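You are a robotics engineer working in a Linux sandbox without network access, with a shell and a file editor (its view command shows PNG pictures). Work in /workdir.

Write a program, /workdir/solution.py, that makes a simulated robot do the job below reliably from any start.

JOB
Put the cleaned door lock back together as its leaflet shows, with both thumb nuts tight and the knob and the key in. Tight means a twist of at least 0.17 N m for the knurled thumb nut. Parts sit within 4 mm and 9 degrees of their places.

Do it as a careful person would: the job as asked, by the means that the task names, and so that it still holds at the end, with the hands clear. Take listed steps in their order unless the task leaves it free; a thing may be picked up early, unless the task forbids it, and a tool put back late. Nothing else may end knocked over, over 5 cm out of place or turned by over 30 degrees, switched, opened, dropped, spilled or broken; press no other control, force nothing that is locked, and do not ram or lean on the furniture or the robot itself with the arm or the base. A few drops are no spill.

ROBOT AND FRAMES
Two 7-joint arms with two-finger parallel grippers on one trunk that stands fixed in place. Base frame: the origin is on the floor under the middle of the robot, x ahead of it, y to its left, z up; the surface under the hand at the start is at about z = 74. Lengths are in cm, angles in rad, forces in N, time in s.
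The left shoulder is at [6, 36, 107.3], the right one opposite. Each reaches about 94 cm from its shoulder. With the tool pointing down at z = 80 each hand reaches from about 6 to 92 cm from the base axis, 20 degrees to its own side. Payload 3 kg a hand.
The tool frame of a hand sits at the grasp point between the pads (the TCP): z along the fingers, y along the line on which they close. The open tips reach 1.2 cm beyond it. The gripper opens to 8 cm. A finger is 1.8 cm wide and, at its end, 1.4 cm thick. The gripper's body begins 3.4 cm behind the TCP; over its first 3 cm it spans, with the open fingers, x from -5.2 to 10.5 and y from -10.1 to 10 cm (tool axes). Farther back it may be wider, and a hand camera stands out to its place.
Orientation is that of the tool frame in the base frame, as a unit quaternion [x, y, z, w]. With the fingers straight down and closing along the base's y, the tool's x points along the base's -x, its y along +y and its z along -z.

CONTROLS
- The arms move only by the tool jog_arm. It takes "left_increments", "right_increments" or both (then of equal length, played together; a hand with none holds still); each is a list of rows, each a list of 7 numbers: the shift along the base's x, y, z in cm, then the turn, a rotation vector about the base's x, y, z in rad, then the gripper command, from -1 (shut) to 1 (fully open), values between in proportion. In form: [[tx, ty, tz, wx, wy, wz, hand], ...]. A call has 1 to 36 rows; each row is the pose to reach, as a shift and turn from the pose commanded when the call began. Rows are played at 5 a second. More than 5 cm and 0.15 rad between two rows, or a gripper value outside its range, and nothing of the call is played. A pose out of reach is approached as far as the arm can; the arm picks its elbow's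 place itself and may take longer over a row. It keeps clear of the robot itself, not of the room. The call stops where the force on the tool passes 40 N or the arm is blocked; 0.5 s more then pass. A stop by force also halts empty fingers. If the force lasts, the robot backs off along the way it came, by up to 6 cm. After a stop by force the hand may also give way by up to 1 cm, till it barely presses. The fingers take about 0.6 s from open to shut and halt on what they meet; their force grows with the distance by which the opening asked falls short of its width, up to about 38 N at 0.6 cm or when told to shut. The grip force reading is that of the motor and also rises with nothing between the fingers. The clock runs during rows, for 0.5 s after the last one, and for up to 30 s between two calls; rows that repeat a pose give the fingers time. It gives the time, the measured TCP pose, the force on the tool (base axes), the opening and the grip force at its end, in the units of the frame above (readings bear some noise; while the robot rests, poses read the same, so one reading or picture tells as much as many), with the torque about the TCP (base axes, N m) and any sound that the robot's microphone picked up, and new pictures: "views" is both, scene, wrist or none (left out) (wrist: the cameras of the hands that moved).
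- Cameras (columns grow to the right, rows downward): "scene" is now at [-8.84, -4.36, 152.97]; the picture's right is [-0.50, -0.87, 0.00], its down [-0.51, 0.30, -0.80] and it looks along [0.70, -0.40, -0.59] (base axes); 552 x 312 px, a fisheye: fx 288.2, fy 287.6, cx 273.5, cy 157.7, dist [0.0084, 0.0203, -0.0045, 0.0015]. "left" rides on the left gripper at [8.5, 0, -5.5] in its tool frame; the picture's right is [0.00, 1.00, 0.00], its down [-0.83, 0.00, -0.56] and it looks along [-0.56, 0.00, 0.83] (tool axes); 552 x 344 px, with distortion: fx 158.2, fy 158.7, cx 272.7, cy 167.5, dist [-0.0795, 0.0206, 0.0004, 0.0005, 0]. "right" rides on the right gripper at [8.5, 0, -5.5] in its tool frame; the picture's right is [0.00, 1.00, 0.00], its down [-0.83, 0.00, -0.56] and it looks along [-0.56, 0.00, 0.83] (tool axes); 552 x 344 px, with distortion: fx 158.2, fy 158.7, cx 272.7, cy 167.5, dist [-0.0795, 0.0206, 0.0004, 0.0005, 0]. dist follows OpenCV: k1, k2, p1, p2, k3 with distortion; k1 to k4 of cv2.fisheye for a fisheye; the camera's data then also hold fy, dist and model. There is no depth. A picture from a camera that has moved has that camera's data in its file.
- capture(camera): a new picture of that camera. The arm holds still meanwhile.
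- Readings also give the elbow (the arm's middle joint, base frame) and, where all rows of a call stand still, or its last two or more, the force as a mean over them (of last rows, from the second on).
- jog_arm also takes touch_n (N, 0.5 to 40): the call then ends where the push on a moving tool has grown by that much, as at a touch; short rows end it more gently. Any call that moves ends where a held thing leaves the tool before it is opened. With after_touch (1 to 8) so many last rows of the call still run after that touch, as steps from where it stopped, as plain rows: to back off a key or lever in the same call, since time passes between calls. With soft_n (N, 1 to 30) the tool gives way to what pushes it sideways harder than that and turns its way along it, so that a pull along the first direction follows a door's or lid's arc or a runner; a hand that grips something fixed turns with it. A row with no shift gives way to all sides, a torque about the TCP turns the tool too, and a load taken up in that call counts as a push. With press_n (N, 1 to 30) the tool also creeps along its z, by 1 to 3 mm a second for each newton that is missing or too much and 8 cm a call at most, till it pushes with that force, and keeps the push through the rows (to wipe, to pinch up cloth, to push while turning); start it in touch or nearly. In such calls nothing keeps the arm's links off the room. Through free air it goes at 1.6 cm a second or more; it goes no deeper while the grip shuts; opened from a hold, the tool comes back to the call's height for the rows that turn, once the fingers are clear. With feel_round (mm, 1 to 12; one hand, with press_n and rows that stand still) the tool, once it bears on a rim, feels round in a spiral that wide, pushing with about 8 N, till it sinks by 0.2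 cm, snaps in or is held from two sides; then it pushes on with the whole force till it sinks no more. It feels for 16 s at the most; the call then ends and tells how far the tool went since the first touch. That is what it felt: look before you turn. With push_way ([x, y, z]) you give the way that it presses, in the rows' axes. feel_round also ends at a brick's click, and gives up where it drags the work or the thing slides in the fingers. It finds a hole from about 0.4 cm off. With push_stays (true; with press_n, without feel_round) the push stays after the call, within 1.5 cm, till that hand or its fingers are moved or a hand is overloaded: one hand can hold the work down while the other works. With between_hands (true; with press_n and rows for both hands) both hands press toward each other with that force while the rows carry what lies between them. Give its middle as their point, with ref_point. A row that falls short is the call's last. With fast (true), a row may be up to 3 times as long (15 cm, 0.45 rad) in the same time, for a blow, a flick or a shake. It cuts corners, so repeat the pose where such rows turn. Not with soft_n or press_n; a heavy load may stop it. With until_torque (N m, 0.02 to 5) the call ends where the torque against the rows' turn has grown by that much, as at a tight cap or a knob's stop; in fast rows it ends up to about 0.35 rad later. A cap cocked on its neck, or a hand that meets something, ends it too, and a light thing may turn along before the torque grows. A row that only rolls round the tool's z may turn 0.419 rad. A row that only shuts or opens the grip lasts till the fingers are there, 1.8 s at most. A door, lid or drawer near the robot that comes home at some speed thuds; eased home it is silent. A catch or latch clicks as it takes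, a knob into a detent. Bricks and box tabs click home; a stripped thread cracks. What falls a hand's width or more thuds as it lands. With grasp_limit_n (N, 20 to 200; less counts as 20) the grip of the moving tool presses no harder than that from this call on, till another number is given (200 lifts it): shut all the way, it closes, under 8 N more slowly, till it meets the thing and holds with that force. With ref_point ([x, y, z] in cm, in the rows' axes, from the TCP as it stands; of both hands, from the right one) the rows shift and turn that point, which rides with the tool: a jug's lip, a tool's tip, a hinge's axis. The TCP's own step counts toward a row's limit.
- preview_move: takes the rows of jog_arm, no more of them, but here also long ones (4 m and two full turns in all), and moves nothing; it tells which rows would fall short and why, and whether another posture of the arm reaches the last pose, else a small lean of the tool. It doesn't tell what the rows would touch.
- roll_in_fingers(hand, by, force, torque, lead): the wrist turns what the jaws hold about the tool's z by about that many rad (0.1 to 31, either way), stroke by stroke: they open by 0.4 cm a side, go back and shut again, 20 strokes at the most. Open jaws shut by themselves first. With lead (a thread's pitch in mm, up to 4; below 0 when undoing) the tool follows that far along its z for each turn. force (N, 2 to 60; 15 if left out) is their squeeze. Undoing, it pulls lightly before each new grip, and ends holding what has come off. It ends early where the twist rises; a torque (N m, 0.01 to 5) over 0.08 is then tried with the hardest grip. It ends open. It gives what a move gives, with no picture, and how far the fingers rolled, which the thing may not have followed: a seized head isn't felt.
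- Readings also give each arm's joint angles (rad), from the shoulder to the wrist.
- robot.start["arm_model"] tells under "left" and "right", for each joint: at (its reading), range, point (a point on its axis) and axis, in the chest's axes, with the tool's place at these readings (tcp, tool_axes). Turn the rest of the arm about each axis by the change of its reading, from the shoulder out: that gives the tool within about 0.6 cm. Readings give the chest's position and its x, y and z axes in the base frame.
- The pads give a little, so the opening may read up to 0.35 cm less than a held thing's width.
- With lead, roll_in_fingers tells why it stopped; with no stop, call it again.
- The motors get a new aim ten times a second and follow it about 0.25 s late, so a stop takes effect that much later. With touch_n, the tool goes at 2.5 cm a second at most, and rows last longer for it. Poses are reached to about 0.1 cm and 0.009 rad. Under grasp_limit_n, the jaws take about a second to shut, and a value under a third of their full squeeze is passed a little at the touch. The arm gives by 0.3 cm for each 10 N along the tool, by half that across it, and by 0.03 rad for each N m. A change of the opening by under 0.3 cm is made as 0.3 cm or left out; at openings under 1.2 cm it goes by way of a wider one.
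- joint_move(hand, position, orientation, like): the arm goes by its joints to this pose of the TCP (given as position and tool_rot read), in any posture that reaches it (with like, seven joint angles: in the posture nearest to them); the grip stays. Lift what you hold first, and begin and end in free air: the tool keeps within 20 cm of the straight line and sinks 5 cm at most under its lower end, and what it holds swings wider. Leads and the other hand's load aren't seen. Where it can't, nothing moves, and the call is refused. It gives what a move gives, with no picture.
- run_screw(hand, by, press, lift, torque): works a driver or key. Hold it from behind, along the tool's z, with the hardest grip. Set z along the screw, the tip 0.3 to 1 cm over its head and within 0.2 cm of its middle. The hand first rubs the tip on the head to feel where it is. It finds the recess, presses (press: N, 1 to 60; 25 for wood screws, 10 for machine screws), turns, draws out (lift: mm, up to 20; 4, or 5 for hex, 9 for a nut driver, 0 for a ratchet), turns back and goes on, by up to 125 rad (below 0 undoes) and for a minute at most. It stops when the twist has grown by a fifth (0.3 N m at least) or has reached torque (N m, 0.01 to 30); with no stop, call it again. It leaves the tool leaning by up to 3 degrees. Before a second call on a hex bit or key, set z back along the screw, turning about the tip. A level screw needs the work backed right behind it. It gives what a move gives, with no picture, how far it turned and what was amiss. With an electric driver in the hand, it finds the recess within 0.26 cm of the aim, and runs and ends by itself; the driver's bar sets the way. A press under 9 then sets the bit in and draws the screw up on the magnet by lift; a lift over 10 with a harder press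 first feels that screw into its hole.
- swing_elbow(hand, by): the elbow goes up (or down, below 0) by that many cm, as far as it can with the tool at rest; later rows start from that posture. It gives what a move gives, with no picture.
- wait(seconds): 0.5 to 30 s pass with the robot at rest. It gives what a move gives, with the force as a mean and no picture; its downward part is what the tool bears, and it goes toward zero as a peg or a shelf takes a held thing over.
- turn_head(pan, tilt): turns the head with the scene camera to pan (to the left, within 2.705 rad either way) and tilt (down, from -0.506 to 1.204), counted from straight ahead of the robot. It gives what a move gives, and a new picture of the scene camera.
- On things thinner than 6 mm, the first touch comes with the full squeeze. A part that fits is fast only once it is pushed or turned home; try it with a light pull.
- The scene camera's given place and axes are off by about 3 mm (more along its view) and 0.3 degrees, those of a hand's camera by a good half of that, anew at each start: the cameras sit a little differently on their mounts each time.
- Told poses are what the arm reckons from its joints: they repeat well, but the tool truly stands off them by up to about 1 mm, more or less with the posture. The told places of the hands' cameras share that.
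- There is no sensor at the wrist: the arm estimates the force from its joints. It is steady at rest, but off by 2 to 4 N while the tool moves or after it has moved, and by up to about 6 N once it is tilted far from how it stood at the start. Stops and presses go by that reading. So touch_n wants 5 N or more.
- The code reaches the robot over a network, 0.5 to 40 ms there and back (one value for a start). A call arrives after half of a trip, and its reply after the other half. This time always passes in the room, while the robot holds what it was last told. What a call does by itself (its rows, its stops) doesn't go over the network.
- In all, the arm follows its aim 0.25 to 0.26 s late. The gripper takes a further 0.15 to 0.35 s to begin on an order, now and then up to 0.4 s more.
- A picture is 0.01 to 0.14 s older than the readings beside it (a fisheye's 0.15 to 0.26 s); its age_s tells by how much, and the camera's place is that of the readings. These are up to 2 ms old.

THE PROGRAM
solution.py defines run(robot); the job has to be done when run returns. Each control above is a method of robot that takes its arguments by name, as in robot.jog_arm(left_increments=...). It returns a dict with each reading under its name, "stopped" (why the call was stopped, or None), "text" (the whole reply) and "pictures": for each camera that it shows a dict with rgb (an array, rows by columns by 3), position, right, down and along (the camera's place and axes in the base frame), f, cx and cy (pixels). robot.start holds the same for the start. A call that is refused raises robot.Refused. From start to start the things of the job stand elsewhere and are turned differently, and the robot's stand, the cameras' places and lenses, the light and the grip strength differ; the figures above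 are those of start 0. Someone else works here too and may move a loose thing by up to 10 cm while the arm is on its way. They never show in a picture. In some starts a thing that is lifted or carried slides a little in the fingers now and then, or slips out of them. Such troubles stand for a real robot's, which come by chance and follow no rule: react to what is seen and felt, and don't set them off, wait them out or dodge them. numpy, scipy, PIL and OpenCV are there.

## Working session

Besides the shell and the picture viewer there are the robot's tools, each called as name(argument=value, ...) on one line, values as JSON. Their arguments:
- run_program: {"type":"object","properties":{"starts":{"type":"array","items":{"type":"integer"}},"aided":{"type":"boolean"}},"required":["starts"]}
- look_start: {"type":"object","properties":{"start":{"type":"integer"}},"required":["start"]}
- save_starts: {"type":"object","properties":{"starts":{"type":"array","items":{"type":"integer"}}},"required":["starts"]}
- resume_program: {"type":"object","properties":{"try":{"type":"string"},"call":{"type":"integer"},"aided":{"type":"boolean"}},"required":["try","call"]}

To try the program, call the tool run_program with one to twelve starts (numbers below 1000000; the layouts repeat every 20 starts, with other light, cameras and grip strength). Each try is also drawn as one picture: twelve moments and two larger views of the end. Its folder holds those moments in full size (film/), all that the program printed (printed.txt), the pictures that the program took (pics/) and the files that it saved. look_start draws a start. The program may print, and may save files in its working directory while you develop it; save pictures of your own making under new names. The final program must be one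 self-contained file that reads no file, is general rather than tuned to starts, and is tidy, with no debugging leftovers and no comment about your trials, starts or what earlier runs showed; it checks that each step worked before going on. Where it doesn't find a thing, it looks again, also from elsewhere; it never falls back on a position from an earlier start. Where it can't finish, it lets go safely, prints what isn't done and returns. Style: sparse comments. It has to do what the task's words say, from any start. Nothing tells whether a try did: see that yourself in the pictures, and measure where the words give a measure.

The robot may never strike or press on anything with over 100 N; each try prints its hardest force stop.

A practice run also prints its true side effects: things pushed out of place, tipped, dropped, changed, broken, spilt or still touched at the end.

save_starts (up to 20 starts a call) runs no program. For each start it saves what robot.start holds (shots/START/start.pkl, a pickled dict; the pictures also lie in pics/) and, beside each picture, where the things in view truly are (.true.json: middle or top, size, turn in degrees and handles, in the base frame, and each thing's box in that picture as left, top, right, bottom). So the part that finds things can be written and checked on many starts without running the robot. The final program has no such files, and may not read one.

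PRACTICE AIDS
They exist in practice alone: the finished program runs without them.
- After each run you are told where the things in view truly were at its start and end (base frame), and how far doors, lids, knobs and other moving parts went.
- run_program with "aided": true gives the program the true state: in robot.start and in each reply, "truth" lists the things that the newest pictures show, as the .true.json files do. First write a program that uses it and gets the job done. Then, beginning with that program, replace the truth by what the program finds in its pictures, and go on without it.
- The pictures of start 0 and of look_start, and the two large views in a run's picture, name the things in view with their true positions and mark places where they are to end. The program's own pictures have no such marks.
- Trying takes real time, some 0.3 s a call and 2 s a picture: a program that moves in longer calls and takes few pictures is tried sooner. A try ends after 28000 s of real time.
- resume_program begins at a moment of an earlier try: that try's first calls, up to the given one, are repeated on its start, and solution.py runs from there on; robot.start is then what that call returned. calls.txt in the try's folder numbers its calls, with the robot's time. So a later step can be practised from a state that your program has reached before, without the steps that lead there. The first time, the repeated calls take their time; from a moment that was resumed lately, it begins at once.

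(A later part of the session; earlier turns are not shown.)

```bash
cd /workdir; cat src/e_parts.py src/f_scene.py
```

```text
def spins(axis, count, about=(0, 0, 0)):
    return [twisted(HOME, np.r_[0, 0, 0, axis * 2 * np.pi * i / count], np.array(about)) for i in range(count)]


def grips_at(points, closings, approaches, widths, depths, costs, aside=0.0, askew=np.eye(3)):
    """Ways to hold a part: the tool's pose in the part's frame as it comes and as it holds, the width and a cost.

    depths tell how far the points lie beyond the TCP; askew is a turn of the tool that shutting the jaws takes out.
    """
    grips = np.recarray(len(closings), [("tool", float, (4, 4)), ("holding", float, (4, 4)), ("width", float), ("cost", float)])
    axes = np.stack([np.cross(closings, approaches), closings, approaches], -1)
    offsets = np.outer(aside, X) - np.outer(depths, Z)
    for poses, turned in ((grips.holding, axes), (grips.tool, axes @ askew)):
        poses[:] = HOME
        poses[:, :3, :3], poses[:, :3, 3] = turned, points + (turned @ offsets[..., None])[..., 0]
    grips.width, grips.cost = widths, costs
    return grips


def from_above(point, closing, width, depth, pitches=(0,), turns=2, cost=0.0):
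    closings = np.repeat([spin[:3, :3] @ closing for spin in spins(Z, turns)], len(pitches), 0)
    pitches = np.tile(rad(pitches), turns)
    approaches = Rotation.from_rotvec(closings * pitches[:, None]).apply(-Z)
    return grips_at(point, closings, approaches, width, depth, cost + 4 * np.abs(pitches))


def pinches(points, closings, width, cost=0.0):
    return [(np.array(point, float), closing, width, cost) for point in points for closing in closings]


def around(axis, start):
    return [turn(axis * rad(by)) @ start for by in range(0, 180, 10)]


class Part:
    """A loose part. place is where it belongs and entry the height of its underside when it starts to go in.

    grips are fit for putting it in, and holds are lines through it at whose ends it may be pinched to move it about.
    alike are the turns that leave it the same, stand is a pose that the board offers it, and least is the merit
    that a sighting of it must have.
    """

    def __init__(self, name, shape, material, place, entry, grips, holds=(), alike=(HOME,), stand=None, least=0.68):
        self.name, self.shape, self.material, self.place, self.entry = name, shape, material, frame(place), entry
        self.grips, self.holds, self.alike = np.hstack(grips).view(np.recarray), holds, alike
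        self.stand = None if stand is None else frame(stand)
        self.tall, self.least = bool(shape.high[2] > 3), least
        self.pose, self.merit, self.not_at = None, 0.0, []
        self.sure = self.astray = self.fitted = False

    def carrying(self, rng, count=40000):
        """Many grips from above on the part as it lies, some shallow, off the middle or askew."""
        points, closings, widths, costs = (np.array(column) for column in zip(*self.holds))
        up = self.pose[2, :3]
        odds = np.maximum(0.8 - np.abs(closings @ up), 1e-6) ** 2
        chosen = rng.choice(len(odds), count, p=odds / odds.sum())
        closings = closings[chosen] * rng.choice([-1, 1], (count, 1))
        pitches = rng.uniform(-1, 1, (count, 1)) * rng.choice([0.2, 0.95], (count, 1))
        approaches = Rotation.from_rotvec(closings * pitches).apply(unit(closings * (closings @ up)[:, None] - up + 1e-9))
        depths = rng.uniform(0.3, 1.05, count)
        aside, roll, yaw = (rng.uniform(-1, 1, (count, 3)) * (rng.random((count, 3)) < 0.5) * [0.6, 0.4, 0.25]).T
        costs = (costs[chosen] + 2 * np.maximum(0, depths - 0.6) + 6 * np.maximum(0, depths - 0.9)
                 + 2 * np.abs(aside) + 4 * np.abs(roll) + 5 * np.abs(yaw))
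        askew = Rotation.from_rotvec(np.outer(roll, X) + np.outer(yaw, Z)).as_matrix()
        return grips_at(points[chosen], closings, approaches, widths[chosen], depths, costs, aside, askew)

    def allows(self, grip, opening):
        """Whether the hand keeps clear of the part, both open and, but for the pads, shut."""
        for tool, width in ((grip.tool, opening - 0.25), (grip.holding, grip.width + 0.24)):
            points, boxes = apply(inv(tool), self.shape.skin)[:, None], hand_boxes(width)
            if np.any(np.all((points > boxes[:, 0]) & (points < boxes[:, 1]), 2)):
                return False
        return True

    @property
    def centre(self):
        return apply(self.pose, self.shape.centre)

    def on_stand(self, pose):
        return self.stand is not None and np.linalg.norm((pose - self.stand)[:3, 3]) < 0.6 and pose[2, 2] > 0.95

    def righted(self, pose):
        return max((pose @ turned for turned in self.alike), key=lambda other: round(other[2, 2], 3))

    def nearest(self, pose, to):
        """Of the poses that look like this one, that which is least turned from another."""
        return max((pose @ turned for turned in self.alike), key=lambda other: np.sum(other[:3, :3] * to[:3, :3]))

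    def apart(self, a, b):
        probes = self.shape.probes[0][:16] + self.shape.centre
        return np.linalg.norm(apply(self.nearest(a, b), probes) - apply(b, probes), axis=1).max()


def lock_parts():
    """The parts, in the leaflet's order."""
    slants = (0, 12, -12, 24, -24, 36, -36, 48, -48, 60, -60)
    lever = dict(grips=[from_above(point, closing, width, depth, cost=cost + extra)
                        for point, closing, width, cost in (((-1.2, 0, 0.17), Y, 2.56, 0), ((0, 0, 0.17), X, 5.76, 1))
                        for depth, extra in ((0.95, 0), (1.1, 0.7))],
                 holds=pinches([(-2, 0, 0.22), (-1.2, 0, 0.22), (-0.2, 0, 0.22), (-1.2, 0, 0.13)], [Y], 2.56)
                 + pinches([(0, 0, 0.22), (0, 0, 0.13)], [X], 5.76, 0.5),
                 alike=spins(X, 2, LEVER.centre))
    nut = dict(grips=[from_above((0, 0, 0.87), Y, 2.38, 0.6, turns=24)], alike=spins(Z, 24),
               holds=pinches([(0, 0, 0.75), (0, 0, 1.0)], around(Z, X), 2.38)
               + pinches([(0, 0, 0.65), *[(*(0.5 * way[:2] * s), 0.65) for way in (X, Y) for s in (1, -1)]], [Z], 1.3, 1))
    return [
        Part("dead bolt", DEAD_BOLT, "blue", (-3.67, -1.6, SEAT), RIM, [from_above((-4.95, 0, 0.85), Y, 2.56, 0.6)],
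             pinches([(x, 0, z) for x in (-4.8, -3.8, -2.8) for z in (0.5, 1.1)], [Y], 2.56)
             + pinches([(-1, 0, 0.2), (0.3, 0, 0.2)], [Y], 2.2, 1)
             + pinches([(-3.85, y, 1.15) for y in (-0.7, 0, 0.7)], [X], 3.3, 1)
             + pinches([(-3.4, y, 0.77) for y in (-0.7, 0, 0.7)], [Z], 1.55, 1)),
        Part("brass lever", LEVER, "brass", (-1.28, -1.6, 0.8), 1.75, stand=(*BRASS_REST, 1), **lever),
        Part("copper lever", LEVER, "copper", (-1.28, -1.6, 1.17), 1.75, stand=(*COPPER_REST, 1), **lever),
        Part("latch", LATCH, "brass", (-2.5, 2.4, SEAT), RIM, [from_above((0.1, 0, 0.7), Y, 0.8, 0.85)],
             pinches([(x, 0, z) for x in (-2, -0.7, 0.5) for z in (0.35, 0.7)], [Y], 0.8)
             + pinches([(-4.2, 0, 0.5), (-4.2, 0, 1.1)], [Y], 1.76, 1.5) + pinches([(2.3, 0, 0.45)], [Y], 4.04, 1)
             + pinches([(4.07, y, z) for y in (-1.6, 1.6) for z in (0.3, 0.55)], [X], 4.61, 1)
             + pinches([(-0.8, 0, 0.53)], [Z], 1.07, 1)),
        Part("follower", FOLLOWER, "brass", (*HUB, SEAT), 1.25, [from_above((0, 0, 1.32), Y, 1.64, 0.93, turns=24)],
             pinches([(0, 0, 0.25), (0, 0, 0.8), (0, 0, 1.32)], around(Z, X), 1.64)
             + 4 * pinches([(0, 0, 0.7)], [Y], 2.7, 0.5)
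             + 2 * pinches([(x, y, 0.79) for x in (-0.35, 0.35) for y in (-0.35, 0.35)], [Z], 1.58, 0.5), spins(Z, 2)),
        Part("spring", SPRING, "steel", (5.52, 2.4, SEAT), 1.25, [from_above((0, 0, 0.6), Y, 1.16, 0.82)],
             pinches([(x, 0, 0.6) for x in (-0.8, 0, 0.8)], around(X, Y), 1.16) + 5 * pinches([(0, 0, 0.6)], [X], 3.0, 1.5),
             [a @ b for a in spins(X, 72, SPRING.centre) for b in spins(Z, 2)], least=0.5),
        Part("cover", COVER, "black", (0, 0, LEDGE), STUD_TOP, [from_above((*HUB, 0.9), Y, 2.78, 0.72, turns=24)],
             pinches([(*HUB, 0.9)], around(Z, X), 2.78), stand=(*COVER_REST, 1)),
        Part("first nut", NUT, "steel", (*STUDS[0], 2.28), STUD_TOP, **nut),
        Part("second nut", NUT, "steel", (*STUDS[1], 2.28), STUD_TOP, **nut),
        Part("key", KEY, "steel", (*KEYHOLE, SEAT), 2.35,
             [from_above((0, 0, 5.6), Y, 0.44, 0.35, slants), from_above((0, 0, 5.6), X, 2.4, 0.7, slants, cost=2)],
             pinches([(0, 0, 5.6)], [X], 2.4) + pinches([(0, 0, 5.6)], [Y], 0.44) + pinches([(0, 0, 3.4)], around(Z, X)[::3], 0.56),
             stand=(*KEY_HOLDER, 0), least=0.5),
        Part("knob", KNOB, "brass", (*HUB, 0.85), 3.4, [from_above((0, 0, 4.95), Y, 4.4, 0.34, slants, turns=24)],
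             pinches([(0, 0, 4.95)], around(Z, X), 4.4), spins(Z, 4), (*KNOB_HOLDER, 0.3), least=0.6)]


class Heights:
    """How high things stand over each spot of the table."""

    CELL, LOW, SIZE = 0.1, np.array([-52, -36]), (1040, 760)

    def __init__(self, values=None):
        self.values = np.full(self.SIZE, TABLE, np.float32) if values is None else values
        self.widened = {}

    @classmethod
    def cells(cls, points):
        cells = np.rint((points[..., :2] - cls.LOW) / cls.CELL).astype(int)
        return tuple(np.clip(cells[..., i], 0, cls.SIZE[i] - 1) for i in (0, 1))

    def adding(self, things):
        values = self.values.copy()
        for shape, pose in things:
            points = apply(pose, shape.shell)
            np.maximum.at(values, self.cells(points), np.float32(points[:, 2]))
        return Heights(values)

    def at(self, points, margin=0.0):
        if margin not in self.widened:
            size = 2 * round(margin / self.CELL) + 1
            self.widened[margin] = cv2.dilate(self.values, cv2.getStructuringElement(cv2.MORPH_ELLIPSE, (size, size)))
        return self.widened[margin][self.cells(points)]

    def gap(self, points, margin=0.0):
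        return (points[:, 2] - self.at(points, margin)).min()

    def gaps(self, piece, tools, openings, margin):
        points = hand_points()[piece]
        spread, wide, clear = (0, 0.25 + 2 * margin, 0.15 + margin) if piece == "body" else (0.5, margin, 0.05)
        local = points + spread * np.reshape(openings, (-1, 1, 1)) * np.sign(points) * Y
        placed = local @ tools[:, :3, :3].transpose(0, 2, 1) + tools[:, None, :3, 3]
        return (placed[..., 2] - self.at(placed, wide)).min(1) - clear

    def room(self, tool, opening, margin, fingers=True):
        """How far the hand could come down before it is too near to something."""
        return min(self.gaps(piece, tool[None], opening, margin)[0] for piece in (hand_points() if fingers else ["body"]))

    def fits(self, tools, openings, margin):
        """At which of many poses the hand has room."""
        free = np.ones(len(tools), bool)
        for piece in hand_points():
            free[free] = self.gaps(piece, tools[free], openings[free], margin) > 0
        return free


class Scene:
    """What lies where, in the board's frame. lock is the pose of the case, which stands loose."""

    def __init__(self):
        self.parts, self.lock = lock_parts(), HOME
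        self.bare = Heights()
        corners = Heights.cells(np.array([BOARD.low, BOARD.high]))
        self.bare.values[tuple(slice(low, high + 1) for low, high in corners)] = 0
        self.mark_surroundings(np.zeros(Heights.SIZE, bool))

    @property
    def loose(self):
        return [part for part in self.parts if not part.fitted]

    def named(self, name):
        return next(part for part in self.parts if part.name == name)

    def place(self, part):
        return self.lock @ part.place

    def things(self, *but):
        return [(CASE, self.lock)] + [(p.shape, p.pose) for p in self.parts if p.pose is not None and p not in but]

    def blockers(self, *but):
        return self.things(*but) + [(HOLDERS, HOME), (BOARD, HOME)]

    def heights(self, *but, hopeful=False):
        return (self.low_sided if hopeful else self.fixed).adding(self.things(*but))

    def move_lock(self, lock):
        for part in self.parts:
            if part.fitted:
                part.pose = lock @ inv(self.lock) @ part.pose
        self.lock = lock

    def mark_surroundings(self, around):
        """Things behind the board count as leaning back like the leaflet; those beside it as high or, in hope, as low."""
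        depth = cv2.distanceTransform(np.uint8(around), cv2.DIST_L2, 3) * Heights.CELL
        x, y = np.meshgrid(*[low + Heights.CELL * np.arange(size) for low, size in zip(Heights.LOW, Heights.SIZE)],
                           indexing="ij")
        behind = (y > BOARD.high[1]) & (np.abs(x) < BOARD.high[0] + 1)
        self.around = around
        self.fixed, self.low_sided = (
            Heights(np.float32(np.where(around, np.where(behind, TABLE + 2.1 * depth, beside), self.bare.values)))
            .adding([(HOLDERS, HOME)]) for beside in (7.5, 2.0))

    def map_surroundings(self, views, cell=0.4):
        """Marks where large things cover the table beside and behind the board."""
        high = Heights.LOW + Heights.CELL * np.array(Heights.SIZE)
        hull = Hull(views, "table", np.r_[Heights.LOW, TABLE], np.r_[high, TABLE + 0.1], cell)
        x, y = hull.grid[:, :, 0, 0], hull.grid[:, :, 0, 1]
        covered = (hull.values[..., 0] < 0.03) & (y > BOARD.low[1] - 1)
        covered &= (np.abs(x) > BOARD.high[0] + 0.8) | (y > BOARD.high[1] + 0.8)
        covered = ndimage.binary_closing(np.pad(covered, 12, "edge"), np.ones((4, 4)))
        covered = ndimage.binary_opening(covered, np.ones((12, 12)))[12:-12, 12:-12]
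        self.mark_surroundings(cv2.resize(np.uint8(covered), Heights.SIZE[::-1], interpolation=cv2.INTER_NEAREST) > 0)

    def hull(self, part, views, low, high, cell, astray=False):
        """Where the part's material shows, known things aside. A part astray may lie in or on other things."""
        top = 4.0 + 3.4 * part.tall + 1.5 * astray
        hull = Hull(views, part.material, np.r_[low, TABLE], np.r_[high, top], cell, None if astray else part.shape)
        if astray:
            known = Heights().adding(self.things(part, *[p for p in self.parts if p.material != part.material])[1:])
            hull.values[hull.grid[..., 2] < known.at(hull.grid, 0.2)] = 0
        else:
            hull.values[Heights().adding(self.things(part)).at(hull.grid, 0.5) > TABLE + 0.01] = 0
        return hull

    def locate(self, part, views, hull, allowed, blockers, guesses=(), count=300, astray=False):
        """The pose that explains the views best, and how well."""
        shape, rng, effort = part.shape, np.random.default_rng(0), 3 if astray else 1

        def refined(pose, play=FREE):
            centre = apply(pose, shape.centre)
            seeing = [view for view in views if sample(view.unblocked, view.project(centre[None]))[0] > 0.5]
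            seeing = sorted(seeing, key=lambda view: np.linalg.norm(view.eye - centre))[:6 if astray else 4]
            near = [(other, at) for other, at in blockers
                    if np.linalg.norm(apply(at, other.centre) - centre) < other.radius + shape.radius + 6]
            pose, support = fit(shape, pose, seeing, play, others=near, reaches=(5, 3.5, 2.5, 1.5, 1.5))
            pose, centre = part.righted(pose), apply(pose, shape.centre)
            sunk = max(0, -self.bare.gap(apply(pose, shape.skin)) - 0.15)
            colour = hull.match(shape, pose[None, :3, :3], centre[None])[0]
            return pose, support + 0.5 * colour + 0.15 * part.on_stand(pose) - sunk - ~allowed(centre)

        guesses = [pose for pose in (*guesses, part.stand) if pose is not None and allowed(apply(pose, shape.centre))]
        for pose in hull.search(shape, self.bare.at, allowed, count * effort, (0, 0.4, 1, 2.3) if astray else (0, 0, 1)):
            if len(guesses) < 9 * effort and all(part.apart(pose, other) > 0.6 for other in guesses):
                guesses.append(pose)
        best = max(map(refined, guesses), key=SCORE)
        for _ in range(6 * effort):
            twist = rng.normal(size=6) * np.repeat([0.25, min(0.3, 0.4 / shape.radius)], 3)
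            best = max(best, refined(twisted(best[0], twist, apply(best[0], shape.centre))), key=SCORE)
        if angle(best[0][:3, 2], Z) < rad(14):
            level = twisted(best[0], np.r_[0, 0, 0, rotvec(aligning(best[0][:3, 2], Z))], apply(best[0], shape.centre))
            level = refined(level, UPRIGHT)
            ground = part.stand[2, 3] if part.on_stand(level[0]) else self.bare.at(apply(level[0], shape.skin)).max()
            if abs(level[0][2, 3] - ground) < 0.25:
                level = refined(shifted(level[0], Z * (ground - level[0][2, 3])), LEVEL)[0], level[1]
            best = level if level[1] > best[1] - 0.05 else best
        return best

    def survey(self, views, parts, sought=None):
        """Finds the parts anew in views of the whole board: large ones first, and of the small ones that sought."""
        for part in parts:
            part.pose, part.sure = None, False
        for part in sorted(parts, key=lambda p: (p.stand is None, -max(p.shape.radius, 2), p is not sought, -p.least)):
            def allowed(points):
                free = ~self.around[Heights.cells(points)] & (self.bare.at(points, 9.0) > TABLE / 2)
                for spot in part.not_at:
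                    free &= np.linalg.norm(points[..., :2] - spot[:2], axis=-1) > 1.5
                return free

            hull = self.hull(part, views, BOARD.low[:2] - 11, BOARD.high[:2] + 11, 0.3)
            part.pose, part.merit = self.locate(part, views, hull, allowed, self.blockers(part), count=800)

    def inspect(self, part, views, astray=False):
        """The pose of a part near where it is thought to be, and how well that explains the views."""
        spot, reach = part.centre[:2], 4.5 if astray else 3

        def allowed(points):
            return np.linalg.norm(points[..., :2] - spot, axis=-1) < reach

        span = part.shape.radius + reach
        evidence = views, self.hull(part, views, spot - span, spot + span, 0.2, astray), allowed, self.blockers(part)
        pose, merit = self.locate(part, *evidence, [part.pose], astray=astray)
        if part.shape is SPRING and not astray and self.locate(self.named("first nut"), *evidence)[1] > merit:
            return pose, 0.0
        return pose, merit

    def gone(self, part, views):
        """Whether the views should show the part where it is thought to be, and don't."""
        points = part.shape.probes[0] + part.shape.centre
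        points, shares = apply(part.pose, points[part.shape.paints(points)]), []
        for view in views:
            seen = view.sees(points, self.blockers())
            if seen.sum() >= 15 and np.linalg.norm(view.eye - part.centre) < 28:
                shares.append(sample(view.colours[part.material], view.project(points[seen])).mean())
        return bool(shares) and max(shares) < 0.12

    def track_lock(self, views, guesses):
        """Follows the case to the best fit from the guesses, if any is good; tells whether."""
        def refined(guess):
            others = [(p.shape, guess @ inv(self.lock) @ p.pose if p.fitted else p.pose) for p in self.parts if p.pose is not None]
            return fit(CASE, guess, views, LEVEL, others=others, reaches=(5, 3, 2, 1.5))

        lock, self.support = max(map(refined, guesses), key=SCORE)
        if self.support > 0.3:
            self.move_lock(lock)
        return self.support > 0.3
```

```bash
cd /workdir; cat src/f_t_planner.py src/g_worker.py
```

```text
@dataclass
class Move:
    """Take the part, which lies at pose, with this arm, grip and opening, and bring it to goal (None: into the lock)."""
    part: Part
    arm: Arm
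    pose: np.ndarray
    grip: np.record
    opening: float
    cost: float
    goal: np.ndarray = None


class Planner:
    """Chooses the next move for a part: straight in, else to where it can be gripped better, else a part in its way."""

    TIGHTNESS = ((0, 0.9, 0.5), (0.5, 0.5, 0.3), (1.8, 0.25, 0.1))

    def __init__(self, scene, right, left):
        self.scene, self.right, self.left = scene, right, left
        self.rng, self.doubts = np.random.default_rng(0), {}

    def distrust(self, move):
        """Makes moves like one that failed less welcome."""
        self.doubts.setdefault(move.part, []).append(move.pose @ move.grip.tool)

    @staticmethod
    def reaches(arm, tool):
        return arm.posture(tool) is not None and arm.posture(shifted(tool, 3 * Z)) is not None

    def picks(self, part, poses, grips, heights, arm):
        """The ways to take a part, which lies at any of the poses, the best first."""
        tools = (np.array(poses)[:, None] @ grips.tool).reshape(-1, 4, 4)
        lean = np.arccos(-np.clip(tools[:, 2, 2], -1, 1))
        costs = np.tile(grips.cost, len(poses)) + 2 * lean
        for failed in self.doubts.get(part, ()):
            costs += 2 * np.exp(-np.sum((tools - failed) ** 2, (1, 2)))
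        index = np.flatnonzero(lean < rad(55))
        index, (extra, slack, margin) = np.tile(index, 3), np.repeat(self.TIGHTNESS, len(index), 0).T
        costs, openings = costs[index] + extra, np.clip(grips.width[index % len(grips)] + 2 * slack, 1.3, 8)
        order = np.argsort(costs, kind="stable")
        for some in np.split(order, range(200, len(order), 1000)):
            for back, wide in itertools.product((0, 1, 2.2), np.unique(margin)):
                free = margin[some] != wide
                free[~free] = heights.fits(tools[index[some[~free]]] @ frame(-back * Z), openings[some[~free]], wide)
                some = some[free]
            for k in some:
                pose, grip = poses[index[k] // len(grips)], grips[index[k] % len(grips)]
                if part.allows(grip, openings[k]) and self.reaches(arm, tools[index[k]]):
                    yield Move(part, arm, pose, grip, openings[k], costs[k])

    def entries(self, part, place, heights, arm):
        """The grips with which the part can be set in at a place; those with room for the fingers, if there are any."""
        grips = part.grips[[heights.room(place @ grip.tool, 0, 0.2, fingers=False) > 0
                            and self.reaches(arm, place @ grip.tool) for grip in part.grips]]
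        for margin, sunk in ((0.3, 0), (0.1, 0), (0, 0.25))[0 if len(part.grips) > 10 else 2:]:
            roomy = heights.fits(frame(sunk * Z) @ place @ grips.tool, np.maximum(1.5, grips.width + 0.5), margin)
            if roomy.any():
                return grips[roomy]
        return grips

    def set_downs(self, part, heights, away_from=()):
        """Upright poses on free spots of the board, the most open first."""
        def distance(blocked):
            return cv2.distanceTransform(np.uint8(~blocked), cv2.DIST_L2, 5) * Heights.CELL

        grid = np.stack(np.meshgrid(np.arange(-24, 25, 3.0), np.arange(-17, 12, 3.0), [0]), -1).reshape(-1, 3)
        free, low = (distance(blocked)[Heights.cells(grid)] for blocked in (np.abs(heights.values) > 0.1, heights.values > 4))
        merit = np.minimum(free, 5) + 0.3 * np.minimum(low, 12) - 0.03 * np.linalg.norm(grid - part.centre, axis=1)
        for point in away_from:
            merit -= np.maximum(0, 14 - np.linalg.norm((grid - point)[:, :2], axis=1))
        poses = [frame(grid[i] - turn(Z * yaw) @ part.shape.centre * [1, 1, 0], turn(Z * yaw))
                 for i in np.argsort(-merit)[:10] for yaw in rad(self.rng.permutation(12) * 30)]
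        footprints = [apply(pose, part.shape.skin) for pose in poses]
        return [pose for pose, points in zip(poses, footprints)
                if heights.at(points, 1.0).max() < 0.1 and heights.at(points).min() > -0.1]

    @staticmethod
    def laid(part, upright, tilt_left):
        """The part's pose over an upright one with so much of its present tilt left, just touching the board."""
        righted = part.righted(part.pose)
        tilt = rotvec(aligning(Z, righted[:3, 2]))
        level = turn(-tilt) @ righted[:3, :3]
        axes = upright[:3, :3] @ level.T @ turn(unit(tilt) * min(tilt_left, np.linalg.norm(tilt))) @ level
        pose = frame(apply(upright, part.shape.centre) - axes @ part.shape.centre, axes) @ inv(righted) @ part.pose
        return shifted(pose, Z * (0.05 - apply(pose, part.shape.skin)[:, 2].min()))

    def staging(self, part, heights, goals, arm):
        """A move that lays the part down at one of the goals: upright if it can, on its side if it is upside down."""
        tilt = angle(part.righted(part.pose)[:3, 2], Z)
        levels = [(0, 0), (rad(12), 0.5), (rad(24), 1.5), (rad(32), 3)] * (not part.tall)
        levels += [(rad(90), 3)] * bool(tilt > rad(120)) + [(tilt, 8)] * bool(tilt > rad(30))
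        if not levels or not goals:
            return None
        grips = part.carrying(self.rng)
        tools = np.array([self.laid(part, HOME, tilt_left) for tilt_left, _ in levels])[:, None] @ grips.holding
        drops = np.maximum(0, 0.05 - lowest_of_hand(tools, grips.width + 1))
        extras = np.array(levels)[:, 1:] + 3 * drops + 99 * (drops > 0.4)
        grips.cost += extras.min(0)
        for move in itertools.islice(self.picks(part, [part.pose], grips[grips.cost < 99], heights, arm), 100):
            index = np.argmax(grips.cost == move.grip.cost)
            level = extras[:, index].argmin()
            for goal in goals:
                goal = shifted(self.laid(part, goal, levels[level][0]), Z * drops[level, index])
                tool = goal @ move.grip.holding
                if heights.room(tool, move.grip.width + 1, 0.3) > -0.1 and self.reaches(arm, tool):
                    return replace(move, goal=goal)
        return None

    def putting_down(self, part, in_hand, arm):
        """Where a held part can be laid down as it is."""
        heights = self.scene.heights(part)
        for goal in self.set_downs(part, heights):
            goal = self.laid(part, goal, np.pi)
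            if heights.room(goal @ inv(in_hand), arm.width + 1, 0.3) > -0.4 and self.reaches(arm, goal @ inv(in_hand)):
                return goal
        raise Trouble(f"there is no room to put the {part.name} down")

    def stowing(self, part, heights, arm):
        """A move that stands the key or the knob in its holder."""
        if not part.tall or part.on_stand(part.pose):
            return None
        grips = self.entries(part, part.stand, heights, arm)
        move = next(self.picks(part, [part.pose @ turned for turned in part.alike], grips, heights, arm), None)
        return move and replace(move, goal=part.stand)

    def fetching(self, part, ignored, hopeful):
        heights = self.scene.heights(part, *ignored, hopeful=hopeful)
        grips = self.entries(part, self.scene.place(part), heights, self.right)

        def direct(pose, turns):
            return next(self.picks(part, [pose @ turned for turned in turns], grips, heights, self.right), None)

        move = direct(part.pose, part.alike)
        if not len(grips) or move and move.cost < 3 + 3 * part.tall:
            return move
        upright = [turned for turned in part.alike if turned[2, 2] > 0.999]
        goals = self.set_downs(part, heights)
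        if not part.tall:
            goals = list(itertools.islice((pose for pose in goals if direct(pose, upright)), 30))
        for arm in (self.right, self.left):
            if not move or move.cost > 6:
                other = self.stowing(part, heights, arm) or self.staging(part, heights, goals, arm)
                move = other if other and (not move or other.cost + 1 < move.cost) else move
        return move

    def clearing(self, other, part):
        heights = self.scene.heights(other)
        goals = self.set_downs(other, heights, [part.centre, self.scene.place(part)[:3, 3]])
        moves = (self.stowing(other, heights, arm) or self.staging(other, heights, goals, arm) for arm in (self.right, self.left))
        return next(filter(None, moves), None)

    def next_move(self, part):
        near = [other for other in self.scene.loose if other is not part and other.pose is not None
                and min(np.linalg.norm(other.centre - at) for at in (part.centre, self.scene.place(part)[:3, 3]))
                < other.shape.radius + (12 if other.tall else 6)]
        for hopeful in (False, True):
            move = self.fetching(part, [], hopeful)
            if not move and near and self.fetching(part, near, hopeful):
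                blocking = near
                for other in sorted(near, key=lambda other: (other.shape is not KEY, -np.linalg.norm(other.centre - part.centre))):
                    fewer = [one for one in blocking if one is not other]
                    blocking = fewer if fewer and self.fetching(part, fewer, hopeful) else blocking
                move = next(filter(None, (self.clearing(other, part) for other in blocking)), None)
            if move:
                return move
        raise Trouble(f"there is no room to take the {part.name}")


PARKED = {"left": frame((33, 34, 120), tool_axes(0)), "right": frame((40, -52, 105), tool_axes(0))}
TALLEST = 7.2


class Worker:
    """Moves one arm at a time about the scene, and looks with it, while the other waits aside."""

    def __init__(self, robot):
        self.scene, self.right, self.left = Scene(), Arm(robot, "right"), Arm(robot, "left")
        self.arm, self.held, self.in_hand = self.right, None, None
        self.rows = itertools.cycle([(-19, -6, 7), (-22, -2, 12), (-14, -2, 10)])

    def begin(self):
        for arm in (self.left, self.right):
            self.rise(arm)
        self.park(self.left)
        for spot in ((-5, 0, 31), (-5, -14, 31), (-5, 14, 31), (5, 0, 28), (-14, 0, 28)):
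            self.arm.swing_to(camera_at(np.array(spot), 0, rad(15)))
            lock, support = find_case(self.arm.look())
            if support > 0.28:
                self.right.origin = self.left.origin = self.right.origin @ lock
                return self.calibrate()
        raise Trouble("the lock case is not to be seen")

    def rise(self, arm):
        arm.move(shifted(arm.aim, Z * max(0, 20 - arm.aim[2, 3])), step=4.5)

    def park(self, arm):
        self.rise(arm)
        arm.swing_to(inv(arm.origin) @ PARKED[arm.side])

    def use(self, arm):
        if arm is not self.arm:
            self.park(self.arm)
            self.arm = arm
            arm.swing_to(camera_at(np.array([0, -6, 28]), rad(90)))
        if not arm.calibrated:
            self.calibrate()

    def calibrate(self):
        """Finds the camera's seat and the lock's place from views all round, and its height by a touch on the rim."""
        arm, lock, views = self.arm, self.scene.lock, []
        for bearing, yaw in ((-50, -45), (10, 20), (50, 90), (130, 90), (180, 180), (240, 225)):
            pose = lock @ camera_at(Z * 14.3 - turn(Z * rad(bearing)) @ X * 6.5, rad(yaw))
            if arm.posture(pose) is not None and self.scene.heights().room(pose, 8, 0.8) > 0:
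                self.travel(pose, 8)
                views.append(arm.look())
        if arm is self.right:
            calibrate(arm, views, lock, [])
            above = frame((0, CASE.low[1] + 0.2, RIM + 2.2), tool_axes(rad(90)))
            self.travel(above, 0)
            arm.move(shifted(above, -2 * Z), step=0.1, touch_n=5)
            arm.origin = shifted(arm.origin, Z * (arm.pose[2, 3] - RIM - 1.33))
            self.left.origin = arm.origin
        if calibrate(arm, views, lock, self.scene.things()[1:]) < 0.3:
            raise Trouble("the case doesn't look as it should")
        arm.calibrated = True

    def room(self, heights, tool):
        gap = heights.room(tool, self.arm.opening, 0.5)
        if self.held is None:
            return min(gap, tool[2, 3] - TALLEST - 0.3)
        return min(gap, heights.gap(apply(tool @ self.in_hand, self.held.shape.skin), 0.6))

    def travel(self, goal, opening=None):
        """Goes up, across and down, clear of everything; an empty hand takes the new opening once it is up."""
        arm, heights, step = self.arm, self.scene.heights(self.held), 4.5 if self.held is None else 2.5
        way = arm.way_to(goal, 0.8 * step)
        cruise = max(pose[2, 3] + 1.2 - self.room(heights, pose) for pose in way)
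        way = [shifted(pose, Z * max(0, cruise - pose[2, 3])) for pose in way]
        stop = arm.move(way[0], step, rest=0) if way[0][2, 3] > arm.aim[2, 3] + 0.5 else None
        arm.opening = arm.opening if opening is None else opening
        way = [arm.aim] + way[1:] + [way[-1]]
        stop = stop or arm.follow([pose for a, b in zip(way, way[1:]) for pose in arm.line_to(b, step, a)])
        if not stop and way[-1][2, 3] > goal[2, 3] + 0.01:
            stop = arm.move(goal, 0.5, touch_n=8) if goal[2, 3] < TALLEST else arm.move(goal, step)
        if stop:
            raise Trouble(f"the {arm.side} arm was stopped on its way: {stop}")

    def viewpoint(self, centre, taken):
        """A pose from which the camera sees the centre, from another side than at the bearings taken; and its bearing."""
        def off(a, b):
            return abs((a - b + np.pi) % (2 * np.pi) - np.pi)

        def cost(option):
            bearing, yaw, radius = option
            crowding = sum(max(0, rad(80) - off(bearing, other)) for other in taken)
            return 4 * crowding + off(yaw, facing) - 0.1 * off(bearing, yaw) + 0.4 * abs(radius - 8.5)

        heights, facing = self.scene.heights(), np.arctan2(*-self.arm.aim[1::-1, 0])
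        options = [(yaw + aside, yaw, radius) for yaw in rad(np.arange(0, 360, 30))
                   for aside in rad([-80, -55, -30, 0, 30, 55, 80]) for radius in (8.5, 5, 12)]
        for bearing, yaw, radius in sorted(options, key=cost):
            pose = camera_at(centre * [1, 1, 0] + Z * 14.5 - turn(Z * bearing) @ X * radius, yaw)
            if heights.room(pose, 8, 0.6) > 0 and self.arm.posture(pose) is not None:
                return pose, bearing
        raise Trouble("there is nowhere to look from")

    def look_round(self, centre, taken=None):
        views, taken = [], [] if taken is None else taken
        for _ in range(3):
            pose, bearing = self.viewpoint(centre, taken)
            self.travel(pose, 8)
            views.append(self.arm.look())
            taken.append(bearing)
        return views

    def survey(self, sought=None):
        """Looks the whole table over, each time from other spots, and finds the case and the loose parts anew."""
        self.use(self.right)
        scene, views = self.scene, []
        for y, way in zip(next(self.rows), (1, -1, 1)):
            if y > 0:
                scene.map_surroundings(views)
            for x in (-22 * way, 0, 22 * way):
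                for back, yaw in itertools.product((0, 4, 8), (90, 120, 60, 150, 30)):
                    pose = camera_at(np.array([x - np.sign(x) * back, y, 22]), rad(yaw), rad(10))
                    if scene.heights().room(pose, 8, 0.8) > 0.5 and self.arm.posture(pose) is not None:
                        self.travel(pose, 8)
                        views.append(self.arm.look())
                        break
        scene.map_surroundings(views)
        central = sorted(views, key=lambda view: np.linalg.norm(view.eye - scene.lock[:3, 3]))[:3]
        if not scene.track_lock(central, [scene.lock]):
            scene.track_lock(central, [find_case(view)[0] @ turned for view in central for turned in spins(Z, 2)])
        scene.survey(views, [part for part in scene.loose if not part.sure or scene.gone(part, views)], sought)

    def find(self, part):
        """Makes sure from near by how a loose part lies, and that nothing round it has been moved."""
        self.use(self.right)
        scene = self.scene
        for attempt in range(6):
            spot, taken = part.centre, []
            views = self.look_round(spot, taken)
            pose, merit = scene.inspect(part, views)
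            if merit < part.least + 0.05 and (part.astray or merit > 0.35):
                views += self.look_round(spot, taken)
                pose, merit = max((scene.inspect(part, views, astray) for astray in (False, True)), key=SCORE)
            if merit < part.least:
                part.not_at = part.not_at[-2:] + [spot]
                self.survey(part)
                continue
            part.pose, part.merit = pose, merit
            part.sure = np.linalg.norm((part.centre - spot)[:2]) < 3
            if attempt == 0 and any(other.merit > other.least and scene.gone(other, views) for other in scene.loose):
                self.survey(part)
            if part.sure:
                part.not_at = []
                return
        raise Trouble(f"the {part.name} is not to be found")
```

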